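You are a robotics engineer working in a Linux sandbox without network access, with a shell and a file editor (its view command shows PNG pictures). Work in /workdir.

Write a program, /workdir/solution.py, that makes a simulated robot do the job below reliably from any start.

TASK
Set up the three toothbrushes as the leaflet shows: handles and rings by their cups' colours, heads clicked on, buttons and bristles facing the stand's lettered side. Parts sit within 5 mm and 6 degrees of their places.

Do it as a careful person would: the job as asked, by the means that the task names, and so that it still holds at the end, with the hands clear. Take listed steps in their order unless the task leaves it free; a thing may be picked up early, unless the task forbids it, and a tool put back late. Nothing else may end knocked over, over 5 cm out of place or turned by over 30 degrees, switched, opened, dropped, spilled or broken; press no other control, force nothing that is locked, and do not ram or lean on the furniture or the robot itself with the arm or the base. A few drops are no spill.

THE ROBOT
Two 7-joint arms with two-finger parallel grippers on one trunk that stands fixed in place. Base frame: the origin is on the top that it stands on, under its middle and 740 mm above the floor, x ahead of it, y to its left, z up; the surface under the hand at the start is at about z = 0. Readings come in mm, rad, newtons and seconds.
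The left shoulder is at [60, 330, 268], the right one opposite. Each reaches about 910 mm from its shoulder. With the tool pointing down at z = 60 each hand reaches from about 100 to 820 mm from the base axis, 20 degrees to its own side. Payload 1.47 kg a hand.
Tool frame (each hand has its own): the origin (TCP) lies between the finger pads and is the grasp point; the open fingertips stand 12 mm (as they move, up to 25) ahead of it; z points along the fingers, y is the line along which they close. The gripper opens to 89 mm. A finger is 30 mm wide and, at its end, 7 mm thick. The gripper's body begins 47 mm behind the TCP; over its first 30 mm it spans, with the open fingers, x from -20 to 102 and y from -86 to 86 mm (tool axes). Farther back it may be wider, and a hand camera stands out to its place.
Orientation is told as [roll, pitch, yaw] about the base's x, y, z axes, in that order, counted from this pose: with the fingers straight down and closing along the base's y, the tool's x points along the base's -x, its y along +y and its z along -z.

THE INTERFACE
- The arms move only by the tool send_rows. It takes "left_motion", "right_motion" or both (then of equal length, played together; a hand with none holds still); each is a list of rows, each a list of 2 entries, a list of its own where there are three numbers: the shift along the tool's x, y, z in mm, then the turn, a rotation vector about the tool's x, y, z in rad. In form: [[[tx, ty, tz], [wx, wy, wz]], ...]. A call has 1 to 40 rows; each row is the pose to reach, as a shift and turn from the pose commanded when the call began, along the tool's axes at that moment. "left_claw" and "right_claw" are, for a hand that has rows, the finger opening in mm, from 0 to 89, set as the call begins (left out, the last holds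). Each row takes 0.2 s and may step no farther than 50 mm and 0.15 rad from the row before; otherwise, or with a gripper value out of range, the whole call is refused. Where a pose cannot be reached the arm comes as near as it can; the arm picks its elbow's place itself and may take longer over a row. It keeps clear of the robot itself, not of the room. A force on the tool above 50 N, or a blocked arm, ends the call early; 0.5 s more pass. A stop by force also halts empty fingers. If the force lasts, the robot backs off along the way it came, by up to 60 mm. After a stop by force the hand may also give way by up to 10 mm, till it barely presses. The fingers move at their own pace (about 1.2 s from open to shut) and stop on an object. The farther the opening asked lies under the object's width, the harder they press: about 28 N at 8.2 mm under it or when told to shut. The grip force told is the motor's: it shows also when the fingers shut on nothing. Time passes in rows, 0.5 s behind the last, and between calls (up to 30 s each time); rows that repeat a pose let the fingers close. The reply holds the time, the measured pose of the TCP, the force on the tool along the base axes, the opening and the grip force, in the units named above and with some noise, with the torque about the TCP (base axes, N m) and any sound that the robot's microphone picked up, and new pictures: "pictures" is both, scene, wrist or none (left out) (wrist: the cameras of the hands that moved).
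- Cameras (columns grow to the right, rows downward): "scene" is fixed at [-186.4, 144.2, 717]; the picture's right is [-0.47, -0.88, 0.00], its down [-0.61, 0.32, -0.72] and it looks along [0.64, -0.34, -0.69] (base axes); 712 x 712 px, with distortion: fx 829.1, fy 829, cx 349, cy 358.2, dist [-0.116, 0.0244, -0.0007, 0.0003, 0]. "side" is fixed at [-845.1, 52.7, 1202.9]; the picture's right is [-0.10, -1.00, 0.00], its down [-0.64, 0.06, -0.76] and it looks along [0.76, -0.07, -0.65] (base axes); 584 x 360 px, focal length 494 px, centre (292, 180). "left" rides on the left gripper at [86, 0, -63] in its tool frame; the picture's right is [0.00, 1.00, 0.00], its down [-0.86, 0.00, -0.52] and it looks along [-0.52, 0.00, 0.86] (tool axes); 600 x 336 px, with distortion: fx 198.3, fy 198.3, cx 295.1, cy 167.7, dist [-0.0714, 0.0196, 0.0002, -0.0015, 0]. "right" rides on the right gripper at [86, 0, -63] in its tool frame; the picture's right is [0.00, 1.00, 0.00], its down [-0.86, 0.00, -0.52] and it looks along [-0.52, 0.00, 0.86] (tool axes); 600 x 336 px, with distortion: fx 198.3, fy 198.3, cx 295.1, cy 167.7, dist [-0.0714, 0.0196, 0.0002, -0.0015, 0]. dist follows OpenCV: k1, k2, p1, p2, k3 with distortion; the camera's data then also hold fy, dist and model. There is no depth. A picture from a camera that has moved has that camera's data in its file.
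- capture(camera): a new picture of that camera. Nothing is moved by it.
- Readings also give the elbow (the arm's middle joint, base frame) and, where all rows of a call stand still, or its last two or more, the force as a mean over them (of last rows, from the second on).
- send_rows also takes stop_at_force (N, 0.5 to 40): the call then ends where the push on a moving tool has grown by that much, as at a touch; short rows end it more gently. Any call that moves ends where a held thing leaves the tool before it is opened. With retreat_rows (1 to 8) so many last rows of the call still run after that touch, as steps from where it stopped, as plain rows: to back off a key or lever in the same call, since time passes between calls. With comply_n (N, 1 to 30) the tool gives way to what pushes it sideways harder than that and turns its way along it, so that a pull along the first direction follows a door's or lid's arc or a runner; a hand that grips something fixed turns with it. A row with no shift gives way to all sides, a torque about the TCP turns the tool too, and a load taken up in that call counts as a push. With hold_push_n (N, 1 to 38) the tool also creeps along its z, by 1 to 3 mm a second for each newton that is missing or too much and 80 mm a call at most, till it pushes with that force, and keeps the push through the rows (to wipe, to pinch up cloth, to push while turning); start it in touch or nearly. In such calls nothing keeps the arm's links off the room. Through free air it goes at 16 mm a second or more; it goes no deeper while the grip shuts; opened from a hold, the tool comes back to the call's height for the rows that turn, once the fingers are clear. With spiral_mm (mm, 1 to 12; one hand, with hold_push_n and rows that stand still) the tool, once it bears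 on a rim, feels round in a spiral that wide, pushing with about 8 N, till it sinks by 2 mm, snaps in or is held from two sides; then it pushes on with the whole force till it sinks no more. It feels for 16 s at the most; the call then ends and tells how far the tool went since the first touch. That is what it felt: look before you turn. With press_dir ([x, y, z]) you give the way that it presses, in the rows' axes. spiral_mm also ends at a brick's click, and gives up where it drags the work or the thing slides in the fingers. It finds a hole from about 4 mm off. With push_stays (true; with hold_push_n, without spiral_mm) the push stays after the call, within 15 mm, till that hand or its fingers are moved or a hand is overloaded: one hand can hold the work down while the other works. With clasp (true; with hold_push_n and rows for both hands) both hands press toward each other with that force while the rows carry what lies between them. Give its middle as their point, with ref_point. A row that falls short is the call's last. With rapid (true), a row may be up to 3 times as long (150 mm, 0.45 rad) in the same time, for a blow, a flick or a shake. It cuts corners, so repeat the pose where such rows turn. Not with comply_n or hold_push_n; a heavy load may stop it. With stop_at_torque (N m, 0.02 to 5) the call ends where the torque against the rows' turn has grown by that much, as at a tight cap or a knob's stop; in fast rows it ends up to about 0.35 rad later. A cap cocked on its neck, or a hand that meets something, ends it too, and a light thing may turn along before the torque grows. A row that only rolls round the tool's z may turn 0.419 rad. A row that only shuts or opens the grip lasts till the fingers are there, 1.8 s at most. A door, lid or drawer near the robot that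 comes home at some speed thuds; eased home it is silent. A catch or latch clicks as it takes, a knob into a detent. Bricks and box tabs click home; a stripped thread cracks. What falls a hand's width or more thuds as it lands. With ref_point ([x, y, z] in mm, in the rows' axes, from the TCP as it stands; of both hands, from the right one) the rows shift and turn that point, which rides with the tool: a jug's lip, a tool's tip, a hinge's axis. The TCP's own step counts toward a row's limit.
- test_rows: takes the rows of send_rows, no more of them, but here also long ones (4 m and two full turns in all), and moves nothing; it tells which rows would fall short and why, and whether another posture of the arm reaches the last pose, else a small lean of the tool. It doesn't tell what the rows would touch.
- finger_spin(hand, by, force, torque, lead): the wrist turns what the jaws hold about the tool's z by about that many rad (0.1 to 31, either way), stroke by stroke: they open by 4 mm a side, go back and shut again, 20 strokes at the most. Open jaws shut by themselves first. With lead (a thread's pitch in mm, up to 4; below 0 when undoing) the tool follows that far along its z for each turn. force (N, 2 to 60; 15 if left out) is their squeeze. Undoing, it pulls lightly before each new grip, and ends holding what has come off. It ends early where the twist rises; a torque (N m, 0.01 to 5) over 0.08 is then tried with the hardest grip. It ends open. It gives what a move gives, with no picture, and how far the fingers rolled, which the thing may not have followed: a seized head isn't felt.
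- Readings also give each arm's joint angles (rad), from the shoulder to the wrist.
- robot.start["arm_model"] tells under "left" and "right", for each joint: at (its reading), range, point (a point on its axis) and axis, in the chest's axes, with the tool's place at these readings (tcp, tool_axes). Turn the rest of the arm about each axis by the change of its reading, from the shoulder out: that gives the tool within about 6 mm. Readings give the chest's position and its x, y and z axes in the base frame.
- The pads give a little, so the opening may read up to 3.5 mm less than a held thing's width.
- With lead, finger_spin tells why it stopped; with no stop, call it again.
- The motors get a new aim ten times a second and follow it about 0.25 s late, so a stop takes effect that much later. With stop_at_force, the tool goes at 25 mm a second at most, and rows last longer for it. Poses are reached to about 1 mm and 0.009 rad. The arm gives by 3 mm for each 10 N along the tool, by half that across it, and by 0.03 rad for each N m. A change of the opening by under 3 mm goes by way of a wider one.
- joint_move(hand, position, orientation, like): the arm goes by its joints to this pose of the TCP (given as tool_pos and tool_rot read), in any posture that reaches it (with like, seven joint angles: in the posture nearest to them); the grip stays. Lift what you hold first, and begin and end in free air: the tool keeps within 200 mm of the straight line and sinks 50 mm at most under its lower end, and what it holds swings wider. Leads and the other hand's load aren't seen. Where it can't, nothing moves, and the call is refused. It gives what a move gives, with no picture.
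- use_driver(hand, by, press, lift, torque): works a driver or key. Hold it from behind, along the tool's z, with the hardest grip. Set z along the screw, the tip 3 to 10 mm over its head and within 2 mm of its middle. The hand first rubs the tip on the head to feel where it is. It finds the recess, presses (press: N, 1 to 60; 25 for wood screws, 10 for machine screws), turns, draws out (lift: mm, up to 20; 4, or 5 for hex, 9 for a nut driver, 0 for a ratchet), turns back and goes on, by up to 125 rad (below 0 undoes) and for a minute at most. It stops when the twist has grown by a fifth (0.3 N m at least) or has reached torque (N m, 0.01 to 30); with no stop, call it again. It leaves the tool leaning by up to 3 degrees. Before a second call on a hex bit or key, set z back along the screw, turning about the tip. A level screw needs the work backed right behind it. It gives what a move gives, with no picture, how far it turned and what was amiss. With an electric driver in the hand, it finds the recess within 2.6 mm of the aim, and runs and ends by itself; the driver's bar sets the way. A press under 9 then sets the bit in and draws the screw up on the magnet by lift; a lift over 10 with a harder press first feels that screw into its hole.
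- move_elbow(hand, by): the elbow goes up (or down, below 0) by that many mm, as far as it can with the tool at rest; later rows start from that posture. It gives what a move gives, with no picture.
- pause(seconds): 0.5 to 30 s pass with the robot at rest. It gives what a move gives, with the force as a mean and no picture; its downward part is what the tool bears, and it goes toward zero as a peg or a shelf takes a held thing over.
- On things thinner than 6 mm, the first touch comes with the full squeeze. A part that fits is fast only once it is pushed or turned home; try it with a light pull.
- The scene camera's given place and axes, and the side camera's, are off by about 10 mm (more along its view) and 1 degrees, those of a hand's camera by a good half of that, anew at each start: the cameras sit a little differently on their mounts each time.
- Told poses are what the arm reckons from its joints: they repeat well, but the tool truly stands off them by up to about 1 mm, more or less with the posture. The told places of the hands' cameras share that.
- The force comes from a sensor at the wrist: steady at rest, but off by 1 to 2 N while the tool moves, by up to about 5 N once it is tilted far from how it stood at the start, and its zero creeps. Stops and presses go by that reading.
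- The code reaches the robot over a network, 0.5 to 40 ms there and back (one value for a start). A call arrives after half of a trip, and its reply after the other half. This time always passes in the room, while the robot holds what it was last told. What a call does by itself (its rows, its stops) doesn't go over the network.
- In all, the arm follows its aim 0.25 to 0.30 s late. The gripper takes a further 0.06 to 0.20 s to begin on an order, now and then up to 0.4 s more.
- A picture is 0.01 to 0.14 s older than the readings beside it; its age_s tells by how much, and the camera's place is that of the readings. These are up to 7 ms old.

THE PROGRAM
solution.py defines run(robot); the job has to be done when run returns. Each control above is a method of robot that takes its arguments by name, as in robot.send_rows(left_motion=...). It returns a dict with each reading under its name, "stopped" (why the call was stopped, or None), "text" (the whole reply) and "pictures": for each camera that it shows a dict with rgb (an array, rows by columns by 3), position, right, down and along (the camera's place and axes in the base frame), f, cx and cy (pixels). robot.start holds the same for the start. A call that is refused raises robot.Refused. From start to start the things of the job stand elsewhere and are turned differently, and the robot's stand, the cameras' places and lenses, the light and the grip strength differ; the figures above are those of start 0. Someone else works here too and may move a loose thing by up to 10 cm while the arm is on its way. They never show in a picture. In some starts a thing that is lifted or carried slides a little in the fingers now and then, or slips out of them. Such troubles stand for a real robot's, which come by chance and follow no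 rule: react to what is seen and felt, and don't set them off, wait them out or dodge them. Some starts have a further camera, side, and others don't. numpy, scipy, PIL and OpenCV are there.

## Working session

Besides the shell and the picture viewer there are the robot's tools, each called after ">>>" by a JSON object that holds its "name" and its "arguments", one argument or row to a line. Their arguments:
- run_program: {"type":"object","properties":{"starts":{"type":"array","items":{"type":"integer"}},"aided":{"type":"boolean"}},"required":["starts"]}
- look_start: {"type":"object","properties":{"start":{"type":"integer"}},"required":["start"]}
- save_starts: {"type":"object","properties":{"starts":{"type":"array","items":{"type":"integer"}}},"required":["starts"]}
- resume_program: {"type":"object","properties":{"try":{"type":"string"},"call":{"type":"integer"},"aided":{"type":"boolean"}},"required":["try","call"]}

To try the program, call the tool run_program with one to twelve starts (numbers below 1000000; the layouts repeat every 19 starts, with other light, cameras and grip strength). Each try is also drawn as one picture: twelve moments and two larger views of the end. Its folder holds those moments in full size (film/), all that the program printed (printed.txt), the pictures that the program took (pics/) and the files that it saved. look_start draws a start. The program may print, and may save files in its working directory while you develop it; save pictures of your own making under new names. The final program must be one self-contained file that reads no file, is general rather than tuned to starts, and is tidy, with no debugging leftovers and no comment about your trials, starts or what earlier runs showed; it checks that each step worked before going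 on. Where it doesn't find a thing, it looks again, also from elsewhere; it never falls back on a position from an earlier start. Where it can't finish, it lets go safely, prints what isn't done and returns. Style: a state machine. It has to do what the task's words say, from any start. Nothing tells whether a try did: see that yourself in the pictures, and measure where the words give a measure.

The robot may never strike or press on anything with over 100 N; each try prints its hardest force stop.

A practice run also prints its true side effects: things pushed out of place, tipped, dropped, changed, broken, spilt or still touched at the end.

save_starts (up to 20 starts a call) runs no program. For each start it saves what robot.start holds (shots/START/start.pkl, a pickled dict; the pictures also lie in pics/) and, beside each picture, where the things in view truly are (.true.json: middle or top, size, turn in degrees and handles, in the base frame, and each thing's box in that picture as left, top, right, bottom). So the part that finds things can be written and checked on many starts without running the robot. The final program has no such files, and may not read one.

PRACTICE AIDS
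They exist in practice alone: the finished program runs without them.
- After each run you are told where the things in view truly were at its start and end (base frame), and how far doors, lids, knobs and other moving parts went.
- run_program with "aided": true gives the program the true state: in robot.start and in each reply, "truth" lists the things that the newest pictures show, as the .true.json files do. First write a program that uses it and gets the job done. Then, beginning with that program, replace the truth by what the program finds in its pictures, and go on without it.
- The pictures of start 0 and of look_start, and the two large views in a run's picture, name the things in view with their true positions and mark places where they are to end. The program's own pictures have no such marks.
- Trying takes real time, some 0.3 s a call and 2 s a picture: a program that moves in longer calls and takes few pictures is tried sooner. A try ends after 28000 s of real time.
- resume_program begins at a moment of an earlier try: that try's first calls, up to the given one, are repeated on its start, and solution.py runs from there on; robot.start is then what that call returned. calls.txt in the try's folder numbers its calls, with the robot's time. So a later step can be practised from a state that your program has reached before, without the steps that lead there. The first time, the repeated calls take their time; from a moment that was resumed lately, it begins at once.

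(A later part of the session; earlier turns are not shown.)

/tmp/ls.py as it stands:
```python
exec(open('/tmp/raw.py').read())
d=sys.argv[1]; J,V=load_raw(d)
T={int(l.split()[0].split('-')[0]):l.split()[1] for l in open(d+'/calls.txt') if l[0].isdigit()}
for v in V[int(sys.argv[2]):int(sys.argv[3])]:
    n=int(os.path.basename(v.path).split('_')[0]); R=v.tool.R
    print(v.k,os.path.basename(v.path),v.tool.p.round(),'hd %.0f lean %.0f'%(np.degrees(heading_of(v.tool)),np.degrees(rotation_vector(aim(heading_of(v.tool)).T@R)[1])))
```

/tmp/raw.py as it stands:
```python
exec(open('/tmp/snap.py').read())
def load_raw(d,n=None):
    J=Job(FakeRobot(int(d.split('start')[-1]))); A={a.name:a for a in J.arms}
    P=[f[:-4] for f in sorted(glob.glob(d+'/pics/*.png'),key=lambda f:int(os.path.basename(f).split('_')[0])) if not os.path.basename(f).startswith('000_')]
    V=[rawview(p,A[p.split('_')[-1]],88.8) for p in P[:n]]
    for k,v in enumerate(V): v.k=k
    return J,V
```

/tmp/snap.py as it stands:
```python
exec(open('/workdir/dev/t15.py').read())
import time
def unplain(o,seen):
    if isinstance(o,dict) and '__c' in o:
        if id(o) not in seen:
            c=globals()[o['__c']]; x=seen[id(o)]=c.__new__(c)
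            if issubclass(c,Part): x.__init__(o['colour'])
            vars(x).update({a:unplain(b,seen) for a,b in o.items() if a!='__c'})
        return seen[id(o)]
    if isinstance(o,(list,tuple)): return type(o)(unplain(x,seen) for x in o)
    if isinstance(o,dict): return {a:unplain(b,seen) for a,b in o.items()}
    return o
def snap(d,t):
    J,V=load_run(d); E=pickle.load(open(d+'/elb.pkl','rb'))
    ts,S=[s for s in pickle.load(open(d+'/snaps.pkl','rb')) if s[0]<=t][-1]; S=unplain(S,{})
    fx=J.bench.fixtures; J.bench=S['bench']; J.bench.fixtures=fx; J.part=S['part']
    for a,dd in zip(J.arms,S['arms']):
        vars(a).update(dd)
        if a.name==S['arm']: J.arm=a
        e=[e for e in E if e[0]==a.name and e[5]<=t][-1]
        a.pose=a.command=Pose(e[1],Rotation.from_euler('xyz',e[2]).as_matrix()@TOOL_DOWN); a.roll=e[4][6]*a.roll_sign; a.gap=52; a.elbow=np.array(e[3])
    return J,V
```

```bash
cd /workdir && cat dev/p4_arm.py; ls runs/047_start207; head -c 1500 runs/047_start207/calls.txt
```

```text
# ----------------------------------------------------------------------------
# Moving an arm
# ----------------------------------------------------------------------------

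CEILING = 345.0       # the TCP stays under this height
ROOM = 12.0           # clearance kept on the way
CARRIED = 75.0        # a carried part stays so high over the bench
DRAWN_BACK = 65.0     # a hand that is in trouble goes back by so much
ELBOW_STRAY = 75.0    # the elbow is raised again where it has swung farther than this
NEAR_WALL = 200.0     # with the elbow so near to a wall, the arm goes in short legs
ROW_TURN, LEG_ROWS, CALL_ROWS = 0.135, 8, 36
MOST_REFUSALS = 60    # so many ways are asked about in vain before an arm counts as unable to move


class Trouble(Exception):
    """A step didn't go as planned."""


class Bump(Trouble):
    """The arm ran into something, or didn't get where it was sent."""


def heading_of(pose):
    return bearing(pose.R[:, 1]) - np.pi / 2


def rotation_vector(R):
    return Rotation.from_matrix(R).as_rotvec()


def stretch(a, b, step, spin=None, bulge=0.0):
    """Poses from a (left out) to b, turning by spin about the vertical and bowed sideways by bulge."""
    headings = heading_of(a), heading_of(b)
    spin = wrap(headings[1] - headings[0]) if spin is None else spin
    leans = [rotation_vector(aim(h).T @ pose.R) for h, pose in zip(headings, (a, b))]
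    side = bulge * unit(np.cross(UP, b.p - a.p))
    count = max(np.hypot(norm(b.p - a.p), np.pi * bulge) / step, (abs(spin) + norm(leans[1] - leans[0])) / ROW_TURN)
    return [Pose(a.p + s * (b.p - a.p) + np.sin(np.pi * s) * side,
                 aim(headings[0] + s * spin) @ turn(*leans[0] + s * (leans[1] - leans[0])))
            for s in np.linspace(0, 1, int(count) + 2)[1:]]


def apart(a, b):
    """The distance between two poses, and the angle between them."""
    return norm(a.p - b.p), norm(rotation_vector(a.R.T @ b.R))


def stacked(poses):
    return np.array([pose.p for pose in poses]), np.array([pose.R for pose in poses])


def separations(poses, marks):
    """For each mark and pose: how far apart they are, with a turn by 1 degree counting as 1 mm."""
    p, R = stacked(poses)
    return np.reshape([norm(p - mark.p) + 40 * norm((R - mark.R).reshape(-1, 9)) for mark in marks], (-1, len(poses)))


def cheapest(costs, count):
    return [k for k in np.argsort(costs)[:count] if np.isfinite(costs[k])]


def ranked(options):
    """The options without the cost that each begins with, the cheapest first."""
    return [options[k][1:] for k in cheapest([option[0] for option in options], None)]


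class Arm:
    """One arm with its hand and hand camera."""

    def __init__(self, robot, name):
        self.robot, self.name = robot, name
        model = robot.start["arm_model"][name]
        self.shoulder = np.add(robot.start["chest position"], model["point"][0])
        self.roll_sign = np.sign(np.dot(model["axis"][6], model["tool_axes"][2]))
        self.mount, self.calibrated, self.balance = Pose(), False, np.ones(3)
        self.load = self.grip = None
        self.walls = []                    # the upright ones, that behind the bench first
        self.bumps, self.missed = [], []   # where it bumped, and where it was going then
        self.refused, self.hemmed_in = [], False    # these hold till an arm moves
        self.read(robot.start)
        self.command = self.pose

    def read(self, reply):
        def value(key):
            return np.array(reply[f"{self.name}_{key}"], float)

        self.pose = Pose(value("tool_pos"), Rotation.from_euler("xyz", value("tool_rot")).as_matrix() @ TOOL_DOWN)
        self.gap, self.elbow = float(value("finger_gap")), value("elbow")
        self.bend, self.roll = value("joint angles")[5:] * (1, self.roll_sign)

    @property
    def holding(self):
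        return self.load is not None and self.gap > 3

    def carried(self):
        """Points round the load in the tool frame, with a little room for it to slide."""
        return self.grip(self.load.hull(10)) if self.load else np.zeros((0, 3))

    def try_anew(self):
        self.refused, self.hemmed_in = [], False

    def call(self, control, **arguments):
        self.try_anew()
        try:
            reply = getattr(self.robot, control)(**arguments)
        except self.robot.Refused as refusal:
            raise Trouble(f"{control} was refused: {refusal}") from refusal
        self.read(reply)
        return reply

    def rows(self, poses):
        rows, last = [], np.zeros(3)
        for pose in poses:
            short = rotation_vector(self.command.R.T @ pose.R)
            last = min((short, short - 2 * np.pi * unit(short)), key=lambda vector: norm(vector - last))
            rows.append([self.command.local(pose.p).tolist(), last.tolist()])
        return {f"{self.name}_motion": rows}

    def send(self, poses, gap=None, pressing=False, **options):
        """One call; raises Trouble where it ends early, but for a touch that was asked for."""
        if gap is not None:
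            options[f"{self.name}_claw"] = float(gap)
        reply = self.call("send_rows", **self.rows(poses), **options)
        stopped, goal = reply["stopped"], poses[-1]
        miss = np.concatenate([goal.local(self.pose.p), rotation_vector(goal.R.T @ self.pose.R)])
        short = not pressing and (norm(miss[:3]) > 6 or norm(miss[3:]) > 0.06)
        self.command = self.pose if stopped or short else goal.nudged(miss * (0.0 if pressing else 0.25))
        if stopped and "as was asked" not in stopped:
            raise (Bump if "blocked" in stopped or "limit" in stopped else Trouble)(stopped)
        if self.load and not self.holding:
            raise Trouble("it slipped out of the fingers")
        if "thud" in reply["text"]:
            raise Trouble("something fell")
        if short and not stopped:
            raise Bump(f"the {self.name} hand fell short of its aim")
        return reply

    def follow(self, poses, gap=None, in_free_air=False):
        """Moves along the poses; where it bumps, it notes the place and backs off the way it came."""
        way, sent, least_bend = [self.command] + poses, 0, min(self.bend, 0) - 0.15
        try:
            while sent < len(poses):
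                cramped = in_free_air and any(wall.distance(self.elbow) < NEAR_WALL for wall in self.walls)
                leg = poses[sent:sent + (3 if cramped else LEG_ROWS)]
                self.send(leg, gap)
                sent += len(leg)
                if self.bend < least_bend:
                    raise Bump(f"the {self.name} wrist bends the wrong way")
                stray = norm(self.elbow - posture(self.shoulder, self.pose.p, self.pose.R)[0])
                if in_free_air and stray > ELBOW_STRAY / (1 + cramped):
                    self.call("move_elbow", hand=self.name, by=200)
        except Bump:
            here = np.argmin(separations(way, [self.pose]))
            self.bumps.append(way[min(here + 1, len(poses))])
            for count, pose in enumerate(way[:here][::-1]):
                if count < 3 or self.bend < 0.1:
                    self.send(stretch(self.command, pose, 15.0))
            raise

    def glide(self, goal, step=25.0, gap=None):
        self.follow(stretch(self.command, goal, step) + [goal], gap)

    def touch(self, goal, force, step=5.0):
        """Goes slowly toward goal; true if the force grew by so much before it got there."""
        step = max(step, norm(goal.p - self.command.p) / CALL_ROWS)
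        return bool(self.send(stretch(self.command, goal, step), stop_at_force=force)["stopped"])

    def press(self, goal, force):
        return self.send(stretch(self.command, goal, 1.5), pressing=True, stop_at_force=force)

    def shove(self, shift):
        """Moves sideways with a light force, giving way to what gets under the fingers."""
        self.send(stretch(self.command, self.command.shifted(shift), 3.0), pressing=True, stop_at_force=15, comply_n=6)
        self.command = self.pose

    def set_gap(self, gap):
        self.send([self.command] * (3 + int(abs(gap - self.gap) / 14)), gap, pressing=True)

    def take(self, part):
        """Notes that the fingers have closed on the part."""
        self.load, self.grip = part, part.settled(self.pose.inverse() @ part.pose)
        part.lose_sight()
        part.held = True

    def lose(self):
        """Notes that the hand no longer holds its part."""
        part, self.load = self.load, None
        part.held = False
        return part

    def release(self, pose):
        part = self.lose()
        part.pose = pose
        self.glide(Pose((*self.command.p[:2], self.pose.p[2]), self.command.R))
        self.set_gap(part.OPENING)

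    def look(self):
        return View(self.send([self.command], pictures="wrist")["pictures"][self.name], self)

    def reaches(self, poses):
        """Whether the robot says that it can follow these poses; notes the first that it can't get to."""
        if len(self.refused) > MOST_REFUSALS:
            return False
        poses = poses[::-1 - (len(poses) - 1) // 40][::-1]
        text = self.robot.test_rows(**self.rows(poses))["text"]
        if "every row is in reach" in text:
            return True
        row = re.search(r"row (\d+)", text)
        self.refused.append(poses[int(row[1]) - 1 if row else -1])
        return False

    def easy_pose(self, p, roll):
        """The tool pointing down at p, with the last joint at this angle."""
        return Pose(p, aim(bearing(p - self.shoulder) + np.pi - roll))

    def strain(self, poses):
        """For each pose: 0 where the arm is at ease, 1 or more where it hardly gets there."""
        p, R = stacked(poses)
        elbow, wrist, bend, roll = posture(self.shoulder, p, R)
        span = wrist - self.shoulder
        return np.max([(250 - norm(span)) / 65, (norm(span) - 560) / 75, (170 - norm(span[:, :2])) / 70,
                       (0.4 - bend) / 0.4, (np.abs(roll) - 2.3) / 0.95, (R[:, 2, 2] + 0.5) / 0.6, np.zeros_like(roll),
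                       *((250 - wall.distance(elbow)) / 70 for wall in self.walls[:1])], 0)

    def solids(self, pose):
        """The room that this arm takes up with its tool at pose."""
        elbow, wrist, _, _ = posture(self.shoulder, pose.p, pose.R)
        elbow = self.elbow if pose is self.pose else elbow
        return [self.column(85), Rod(self.shoulder, elbow, 75), Rod(elbow, wrist, 65),
                Rod(pose((0, 0, -250)), pose((0, 0, -50)), 75), Rod(pose((0, 0, -80)), pose((80, 0, -80)), 40)]

    def column(self, radius=65):
        return Rod(self.shoulder * FLAT, self.shoulder, radius)

    def clearance(self, poses, solids, gap, laden=False):
        """For each solid and pose: how far the hand and the links, and with laden the load, stay from it."""
        p, R = stacked(poses)
        points = np.concatenate([hand_points(gap), *[self.carried()] * laden]) @ R.transpose(0, 2, 1) + p[:, None]
        elbow, wrist, _, _ = posture(self.shoulder, p, R)
        links = elbow[:, None] + np.linspace(0, 1, 6)[:, None] * (wrist - elbow)[:, None]
        return np.array([self.column().distance(points).min(1)]
                        + [np.minimum(solid.distance(points).min(1), (solid.distance(links) - FOREARM_RADII).min(1))
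                           for solid in solids])

    def spins(self, goal):
        """The turns about the vertical that lead to goal without passing the last joint's stop."""
        short = wrap(heading_of(goal) - heading_of(self.command))
        rolls = posture(self.shoulder, *stacked([self.command] + stretch(self.command, goal, 60.0)))[3]
        end = self.roll + np.sum(wrap(np.diff(rolls))) + wrap(rolls[0] - self.roll)
        around_spin = short + 2 * np.pi * np.sign(end)
        return [short] if abs(end) < np.pi else [short, around_spin] if abs(end) < np.pi + 0.06 else [around_spin]

    def ways(self, goal):
        """Ways up and across to above goal, the lowest and straightest first, but last those that carry low."""
        start, step = self.command, 30.0 if self.load else 45.0
        lowest = ends = max(start.p[2], goal.p[2])
        far = norm((goal.p - start.p) * FLAT) > 40
        if self.load and far:
            lowest = max(lowest, *(pose.p[2] - pose(self.carried())[:, 2].min() + CARRIED for pose in (start, goal)))
        heights = {*np.arange(lowest, CEILING - 15, 35), max(CEILING, lowest), ends}
        shapes = sorted(itertools.product(heights, (0, 70, -70, 150, -150) if far else (0,)),
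                        key=lambda shape: shape[0] + 0.6 * abs(shape[1]) + 2 * CEILING * (shape[0] < lowest))
        for stepwise, spin, (height, bulge) in itertools.product((False, True), self.spins(goal), shapes):
            a, b = (Pose((*pose.p[:2], height), pose.R) for pose in (start, goal))
            if stepwise:    # the hand turns on the spot, halfway along
                middle = (a.p + b.p) / 2 + bulge * unit(np.cross(UP, b.p - a.p))
                before, after = Pose(middle, a.R), Pose(middle, b.R)
                across = stretch(a, before, step) + stretch(before, after, step, spin) + stretch(after, b, step)
            else:
                across = stretch(a, b, step, spin, bulge)
            bend = posture(self.shoulder, *stacked([a] + across))[2]
            if bend.min() > min(bend[0], bend[-1], 0.3) - 0.05:     # the wrist doesn't straighten on the way
                yield stretch(start, a, step) + across

    def clear_ways(self, goal, solids, gap):
        """The ways that keep clear of the solids: first those that leave room for the load to slide down,
        then those with some room to spare, then the tight ones."""
        start, low, tight = self.command, [], []
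        slide = self.load.SLIDE * (norm((goal.p - start.p) * FLAT) > 110) if self.load else 0
        first, last = self.clearance([start, goal], solids, gap, True).T[..., None]
        strain = max(1.0, self.strain([start, goal]).max() + 0.05)
        for way in self.ways(goal) if last.min() > 1 else ():
            poses = way + stretch(way[-1], goal, 30.0)
            bumps = separations([start] + poses, self.bumps + self.refused)
            if self.strain(poses).max() > strain or np.any(bumps < np.minimum(bumps[:, :1] - 2, 30)):
                continue
            p, room = stacked(poses)[0], self.clearance(poses, solids, gap, True) + 2
            wanted = np.minimum(first + norm(p - start.p) / 10, last + norm(p - goal.p) / 10)
            sunk = [pose.shifted(-slide * UP) for pose in way if pose.p[2] > way[-1].p[2] - 1]
            if not np.all(room > np.minimum(wanted, ROOM)):
                tight += [way] * bool(np.all(room > np.minimum(np.minimum(first, last), ROOM / 2)))
            elif slide and self.clearance(sunk, solids, gap, True).min() < 0:
                low.append(way)
            else:
                yield way
        yield from low + tight

    def route(self, goal, solids, gap, then=()):
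        """A clear way to above goal, from where goal and the poses in then are in reach."""
        ways = itertools.islice(self.clear_ways(goal, solids, gap), 3)
        return next((way for way in ways if self.reaches(way + stretch(way[-1], goal, 30.0) + list(then))), None)

    def draw_back(self, solids):
        """Goes a little way up or aside, to where there is more room."""
        options = []
        for step in DRAWN_BACK * unit(lattice((-1, 0, 1), (-1, 0, 1), (0.05, 1))):
            poses = [self.command.shifted(share * step) for share in np.linspace(0, 1, 6)]
            room, strain = self.clearance(poses, solids, self.gap, True), self.strain(poses)
            if np.all(room > np.minimum(room[:, :1] - 2, ROOM)) and strain.max() < max(1.0, strain[0] + 0.05):
                options.append((-min(room[:, -1].min(), 50) - step[2] / 3, poses[-1]))
        for goal, in ranked(options):
            if goal.p[2] < CEILING and self.reaches([goal]):
                self.touch(goal, 8)
                break
calls.txt
film
film.png
pics
printed.txt
solution.py
1 0.1 s test_rows
2 1.4 s send_rows
3 2.2 s send_rows
4 2.3 s test_rows
5 4.5 s send_rows
6 6.7 s send_rows
7 7.5 s send_rows
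8 8.2 s send_rows
9 8.3 s test_rows
10 10.5 s send_rows
11 12.7 s send_rows
12 13.5 s send_rows
13 14.2 s send_rows
14 14.3 s test_rows
15 16.5 s send_rows
16 17.3 s send_rows
17 17.4 s test_rows
18 19.5 s send_rows
19 21.7 s send_rows
20 22.5 s send_rows
21 23.3 s send_rows
22 23.4 s test_rows
23 25.6 s send_rows
24 26.7 s move_elbow
25 28.9 s send_rows
26 30.0 s move_elbow
27 30.8 s send_rows
28 31.9 s move_elbow
29 32.6 s send_rows
30 34.1 s test_rows
31 35.9 s send_rows
32 36.0 s test_rows
33 38.1 s send_rows
34 39.5 s send_rows
35 40.3 s send_rows
36 40.4 s test_rows
37 42.6 s send_rows
38 44.8 s send_rows
39 45.5 s send_rows
40 46.3 s send_rows
41 46.4 s test_rows
42 48.6 s send_rows
43 50.8 s send_rows
44 51.5 s send_rows
45 52.3 s send_rows
46 52.4 s test_rows
47 54.2 s send_rows
48 55.0 s send_rows
49 56.3 s test_rows
50 58.5 s send_rows
51 60.7 s send_rows
52 62.9 s send_rows
53 64.1 s send_rows
54 64.9 s move_elbow
55 66.1 s send_rows
56 67.3 s move_elbow
57 68.5 s send_rows
58 69.8 s send_rows
59 70.6 s send_rows
60 70.6 s test_rows
61 72.9 s send_rows
62 75.3 s send_rows
63 76.2 s move_elbow
64 77.2 s send_rows
65 78.0 s send_rows
66 78.1 s test_rows
67 80.3 s send_rows
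68 81.2 s move_elbow
69 83.4 s send_rows
70 84.5 s move_elbow
71 85.3 s send_rows
72 86.1 s send_rows
73 86.2 s test_rows
74 88.4 s send_rows
75 89.4 s move_elbow
76 91.6 s
```

```bash
cd /workdir && ls runs/047_start207/pics | grep png | wc -l; python3 /tmp/ls.py runs/047_start207 15 110; tail -3 runs/047_start207/calls.txt
```

```text
84
15 121_right [213.  65. 200.] hd 3 lean -0
16 134_right [ 245. -139.  224.] hd -130 lean -1
17 138_right [ 245. -140.  180.] hd -129 lean -0
18 152_right [ 245. -140.  203.] hd -110 lean -0
19 161_right [154. 118. 200.] hd 45 lean -15
20 164_right [197.  76. 200.] hd 45 lean -15
21 168_right [189. 154. 200.] hd 45 lean -15
22 173_right [163. 114. 200.] hd 45 lean -15
23 185_right [163. 114. 200.] hd -243 lean -0
24 200_right [ 317. -165.  225.] hd -69 lean -0
25 204_right [ 317. -165.  179.] hd -69 lean -1
26 220_right [ 317. -165.  203.] hd -110 lean -0
27 228_right [104. 171. 200.] hd 5 lean 15
28 233_right [133. 165. 156.] hd -67 lean 30
29 251_right [134. 167. 155.] hd -107 lean 1
30 261_right [132. 166. 156.] hd -107 lean 0
31 264_right [118. 119. 155.] hd -107 lean 0
32 269_right [181.  96. 239.] hd -236 lean 0
33 275_right [134. 168. 190.] hd -263 lean -12
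34 293_right [138. 168. 189.] hd 16 lean -0
35 296_right [155. 110. 189.] hd 16 lean -0
36 300_right [186. 182. 189.] hd 16 lean -0
37 306_right [117. 173. 181.] hd -159 lean -15
38 309_right [167. 193. 180.] hd -159 lean -15
39 322_right [109. 183. 230.] hd -59 lean 30
40 336_left [114. 183. 179.] hd -232 lean -36
41 349_left [324. -25. 147.] hd -100 lean -47
42 362_left [325. -25. 196.] hd -190 lean 0
43 366_left [325. -22. 196.] hd -214 lean 0
44 377_left [ 172. -116.  225.] hd -150 lean -0
45 381_left [ 172. -116.  225.] hd -147 lean -0
46 395_left [ 174. -114.  204.] hd -111 lean 0
47 408_right [ 209. -328.  141.] hd 45 lean 30
48 415_right [ 212. -321.   94.] hd 45 lean 36
49 432_right [ 247. -142.  220.] hd -50 lean 36
50 449_right [ 250. -149.  220.] hd -50 lean 36
51 466_right [ 246. -143.  236.] hd -110 lean 0
52 474_right [ 335. -298.   91.] hd 65 lean 15
53 478_right [ 335. -293.   93.] hd 65 lean 12
54 492_right [ 317. -165.  218.] hd -90 lean 12
55 503_right [ 317. -165.  237.] hd -110 lean 0
56 512_right [ 267. -333.  141.] hd 45 lean 15
57 520_right [ 268. -330.   94.] hd -175 lean -24
58 531_right [ 173. -114.  219.] hd -109 lean -24
59 541_right [ 173. -111.  236.] hd -109 lean 0
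60 548_right [ 532. -255.  134.] hd 45 lean -0
61 556_right [ 531. -253.  134.] hd 61 lean -0
62 563_right [ 488. -213.  134.] hd 45 lean -15
63 567_right [ 488. -211.  134.] hd 25 lean -12
64 580_right [ 317. -163.  292.] hd -109 lean -12
65 585_right [ 318. -164.  246.] hd -109 lean -12
66 596_right [ 316. -165.  276.] hd -109 lean -0
67 603_right [ 571. -292.  133.] hd 45 lean -0
68 607_right [ 573. -295.  133.] hd 80 lean -0
69 620_right [ 174. -112.  291.] hd -110 lean -0
70 624_right [ 174. -114.  247.] hd -110 lean -1
71 635_right [ 174. -112.  275.] hd -109 lean -0
72 642_right [ 531. -253.  134.] hd 62 lean -0
73 646_right [ 531. -253.  134.] hd 61 lean -0
74 658_right [ 245. -138.  290.] hd -110 lean -0
75 662_right [ 245. -140.  247.] hd -109 lean -0
76 673_right [ 245. -139.  276.] hd -109 lean 0
77 677_right [ 174. -112.  275.] hd -109 lean -0
78 680_right [ 317. -164.  275.] hd -109 lean -0
79 683_right [ 244. -140.  276.] hd -109 lean -0
632 947.3 s move_elbow
633 948.5 s send_rows
634 949.6 s move_elbow
```

View /workdir/runs/047_start207/film.png

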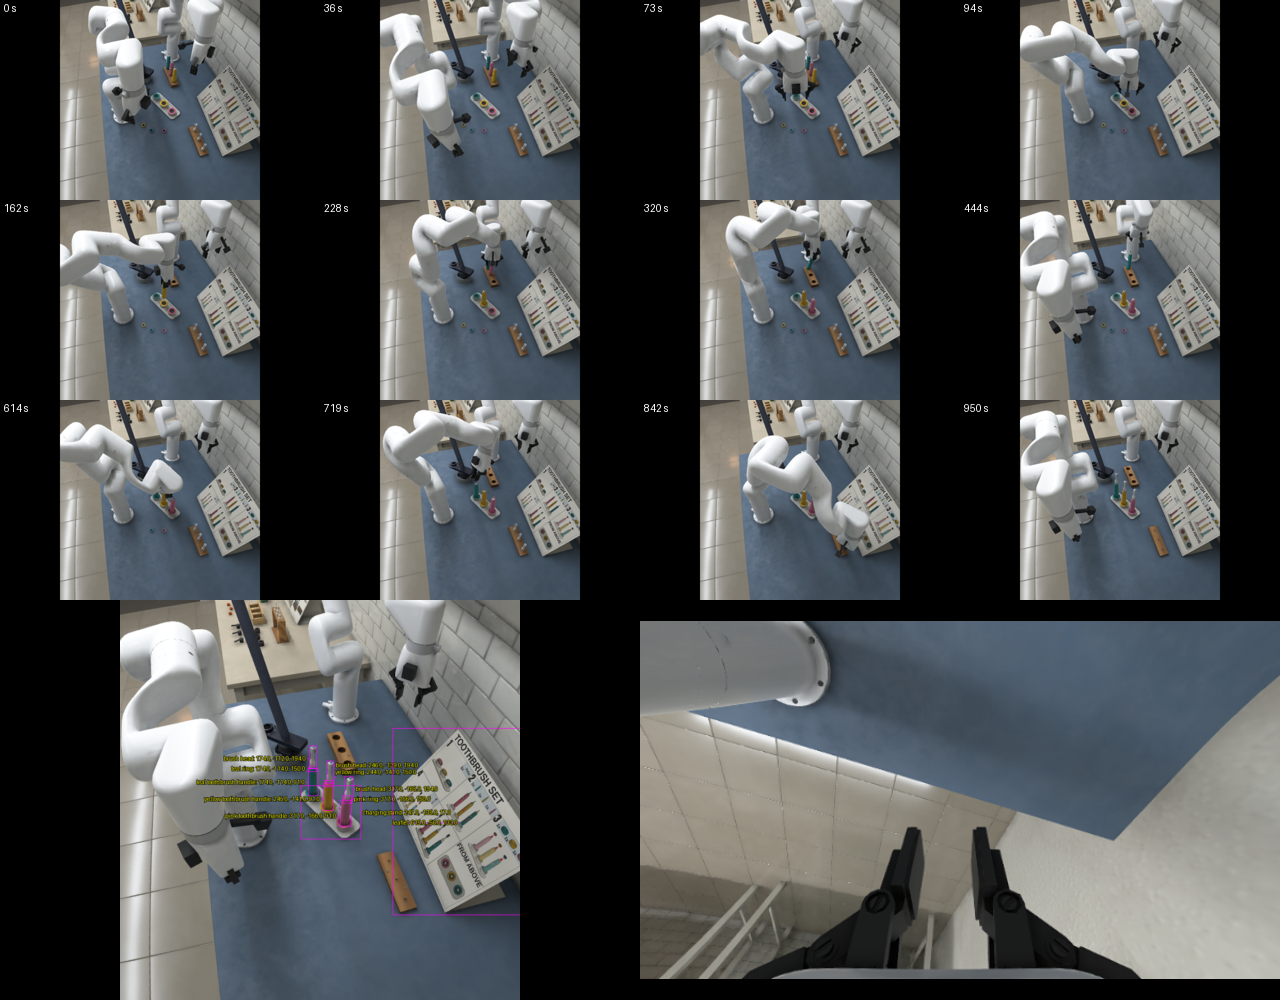

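```bash
cd /workdir && cat /tmp/rp.py; cat /tmp/raw.py; SC=1 python3 /tmp/rp.py runs/047_start207:23,27,28,29,30,31,33,34,37,39,40,41
```

```text
exec(open('/tmp/raw.py').read())
ims=[]; box=eval(os.environ.get('BOX','(0,0,600,336)')); sc=float(os.environ.get('SC',1))
for a in sys.argv[1:]:
    d,ks=a.split(':'); P=[f for f in sorted(glob.glob(d+'/pics/*.png'),key=lambda f:int(os.path.basename(f).split('_')[0])) if not os.path.basename(f).startswith('000_')]
    for k in ks.split(','):
        im=cv2.imread(P[int(k)])[box[1]:box[3],box[0]:box[2],::-1]; im=cv2.resize(im,None,fx=sc,fy=sc,interpolation=cv2.INTER_CUBIC); cv2.putText(im,f"{d[-3:]} #{k}",(2,14),0,.5,(255,255,0),1); ims.append(im)
sheet(ims,W=1820)
exec(open('/tmp/snap.py').read())
def load_raw(d,n=None):
    J=Job(FakeRobot(int(d.split('start')[-1]))); A={a.name:a for a in J.arms}
    P=[f[:-4] for f in sorted(glob.glob(d+'/pics/*.png'),key=lambda f:int(os.path.basename(f).split('_')[0])) if not os.path.basename(f).startswith('000_')]
    V=[rawview(p,A[p.split('_')[-1]],88.8) for p in P[:n]]
    for k,v in enumerate(V): v.k=k
    return J,V
```

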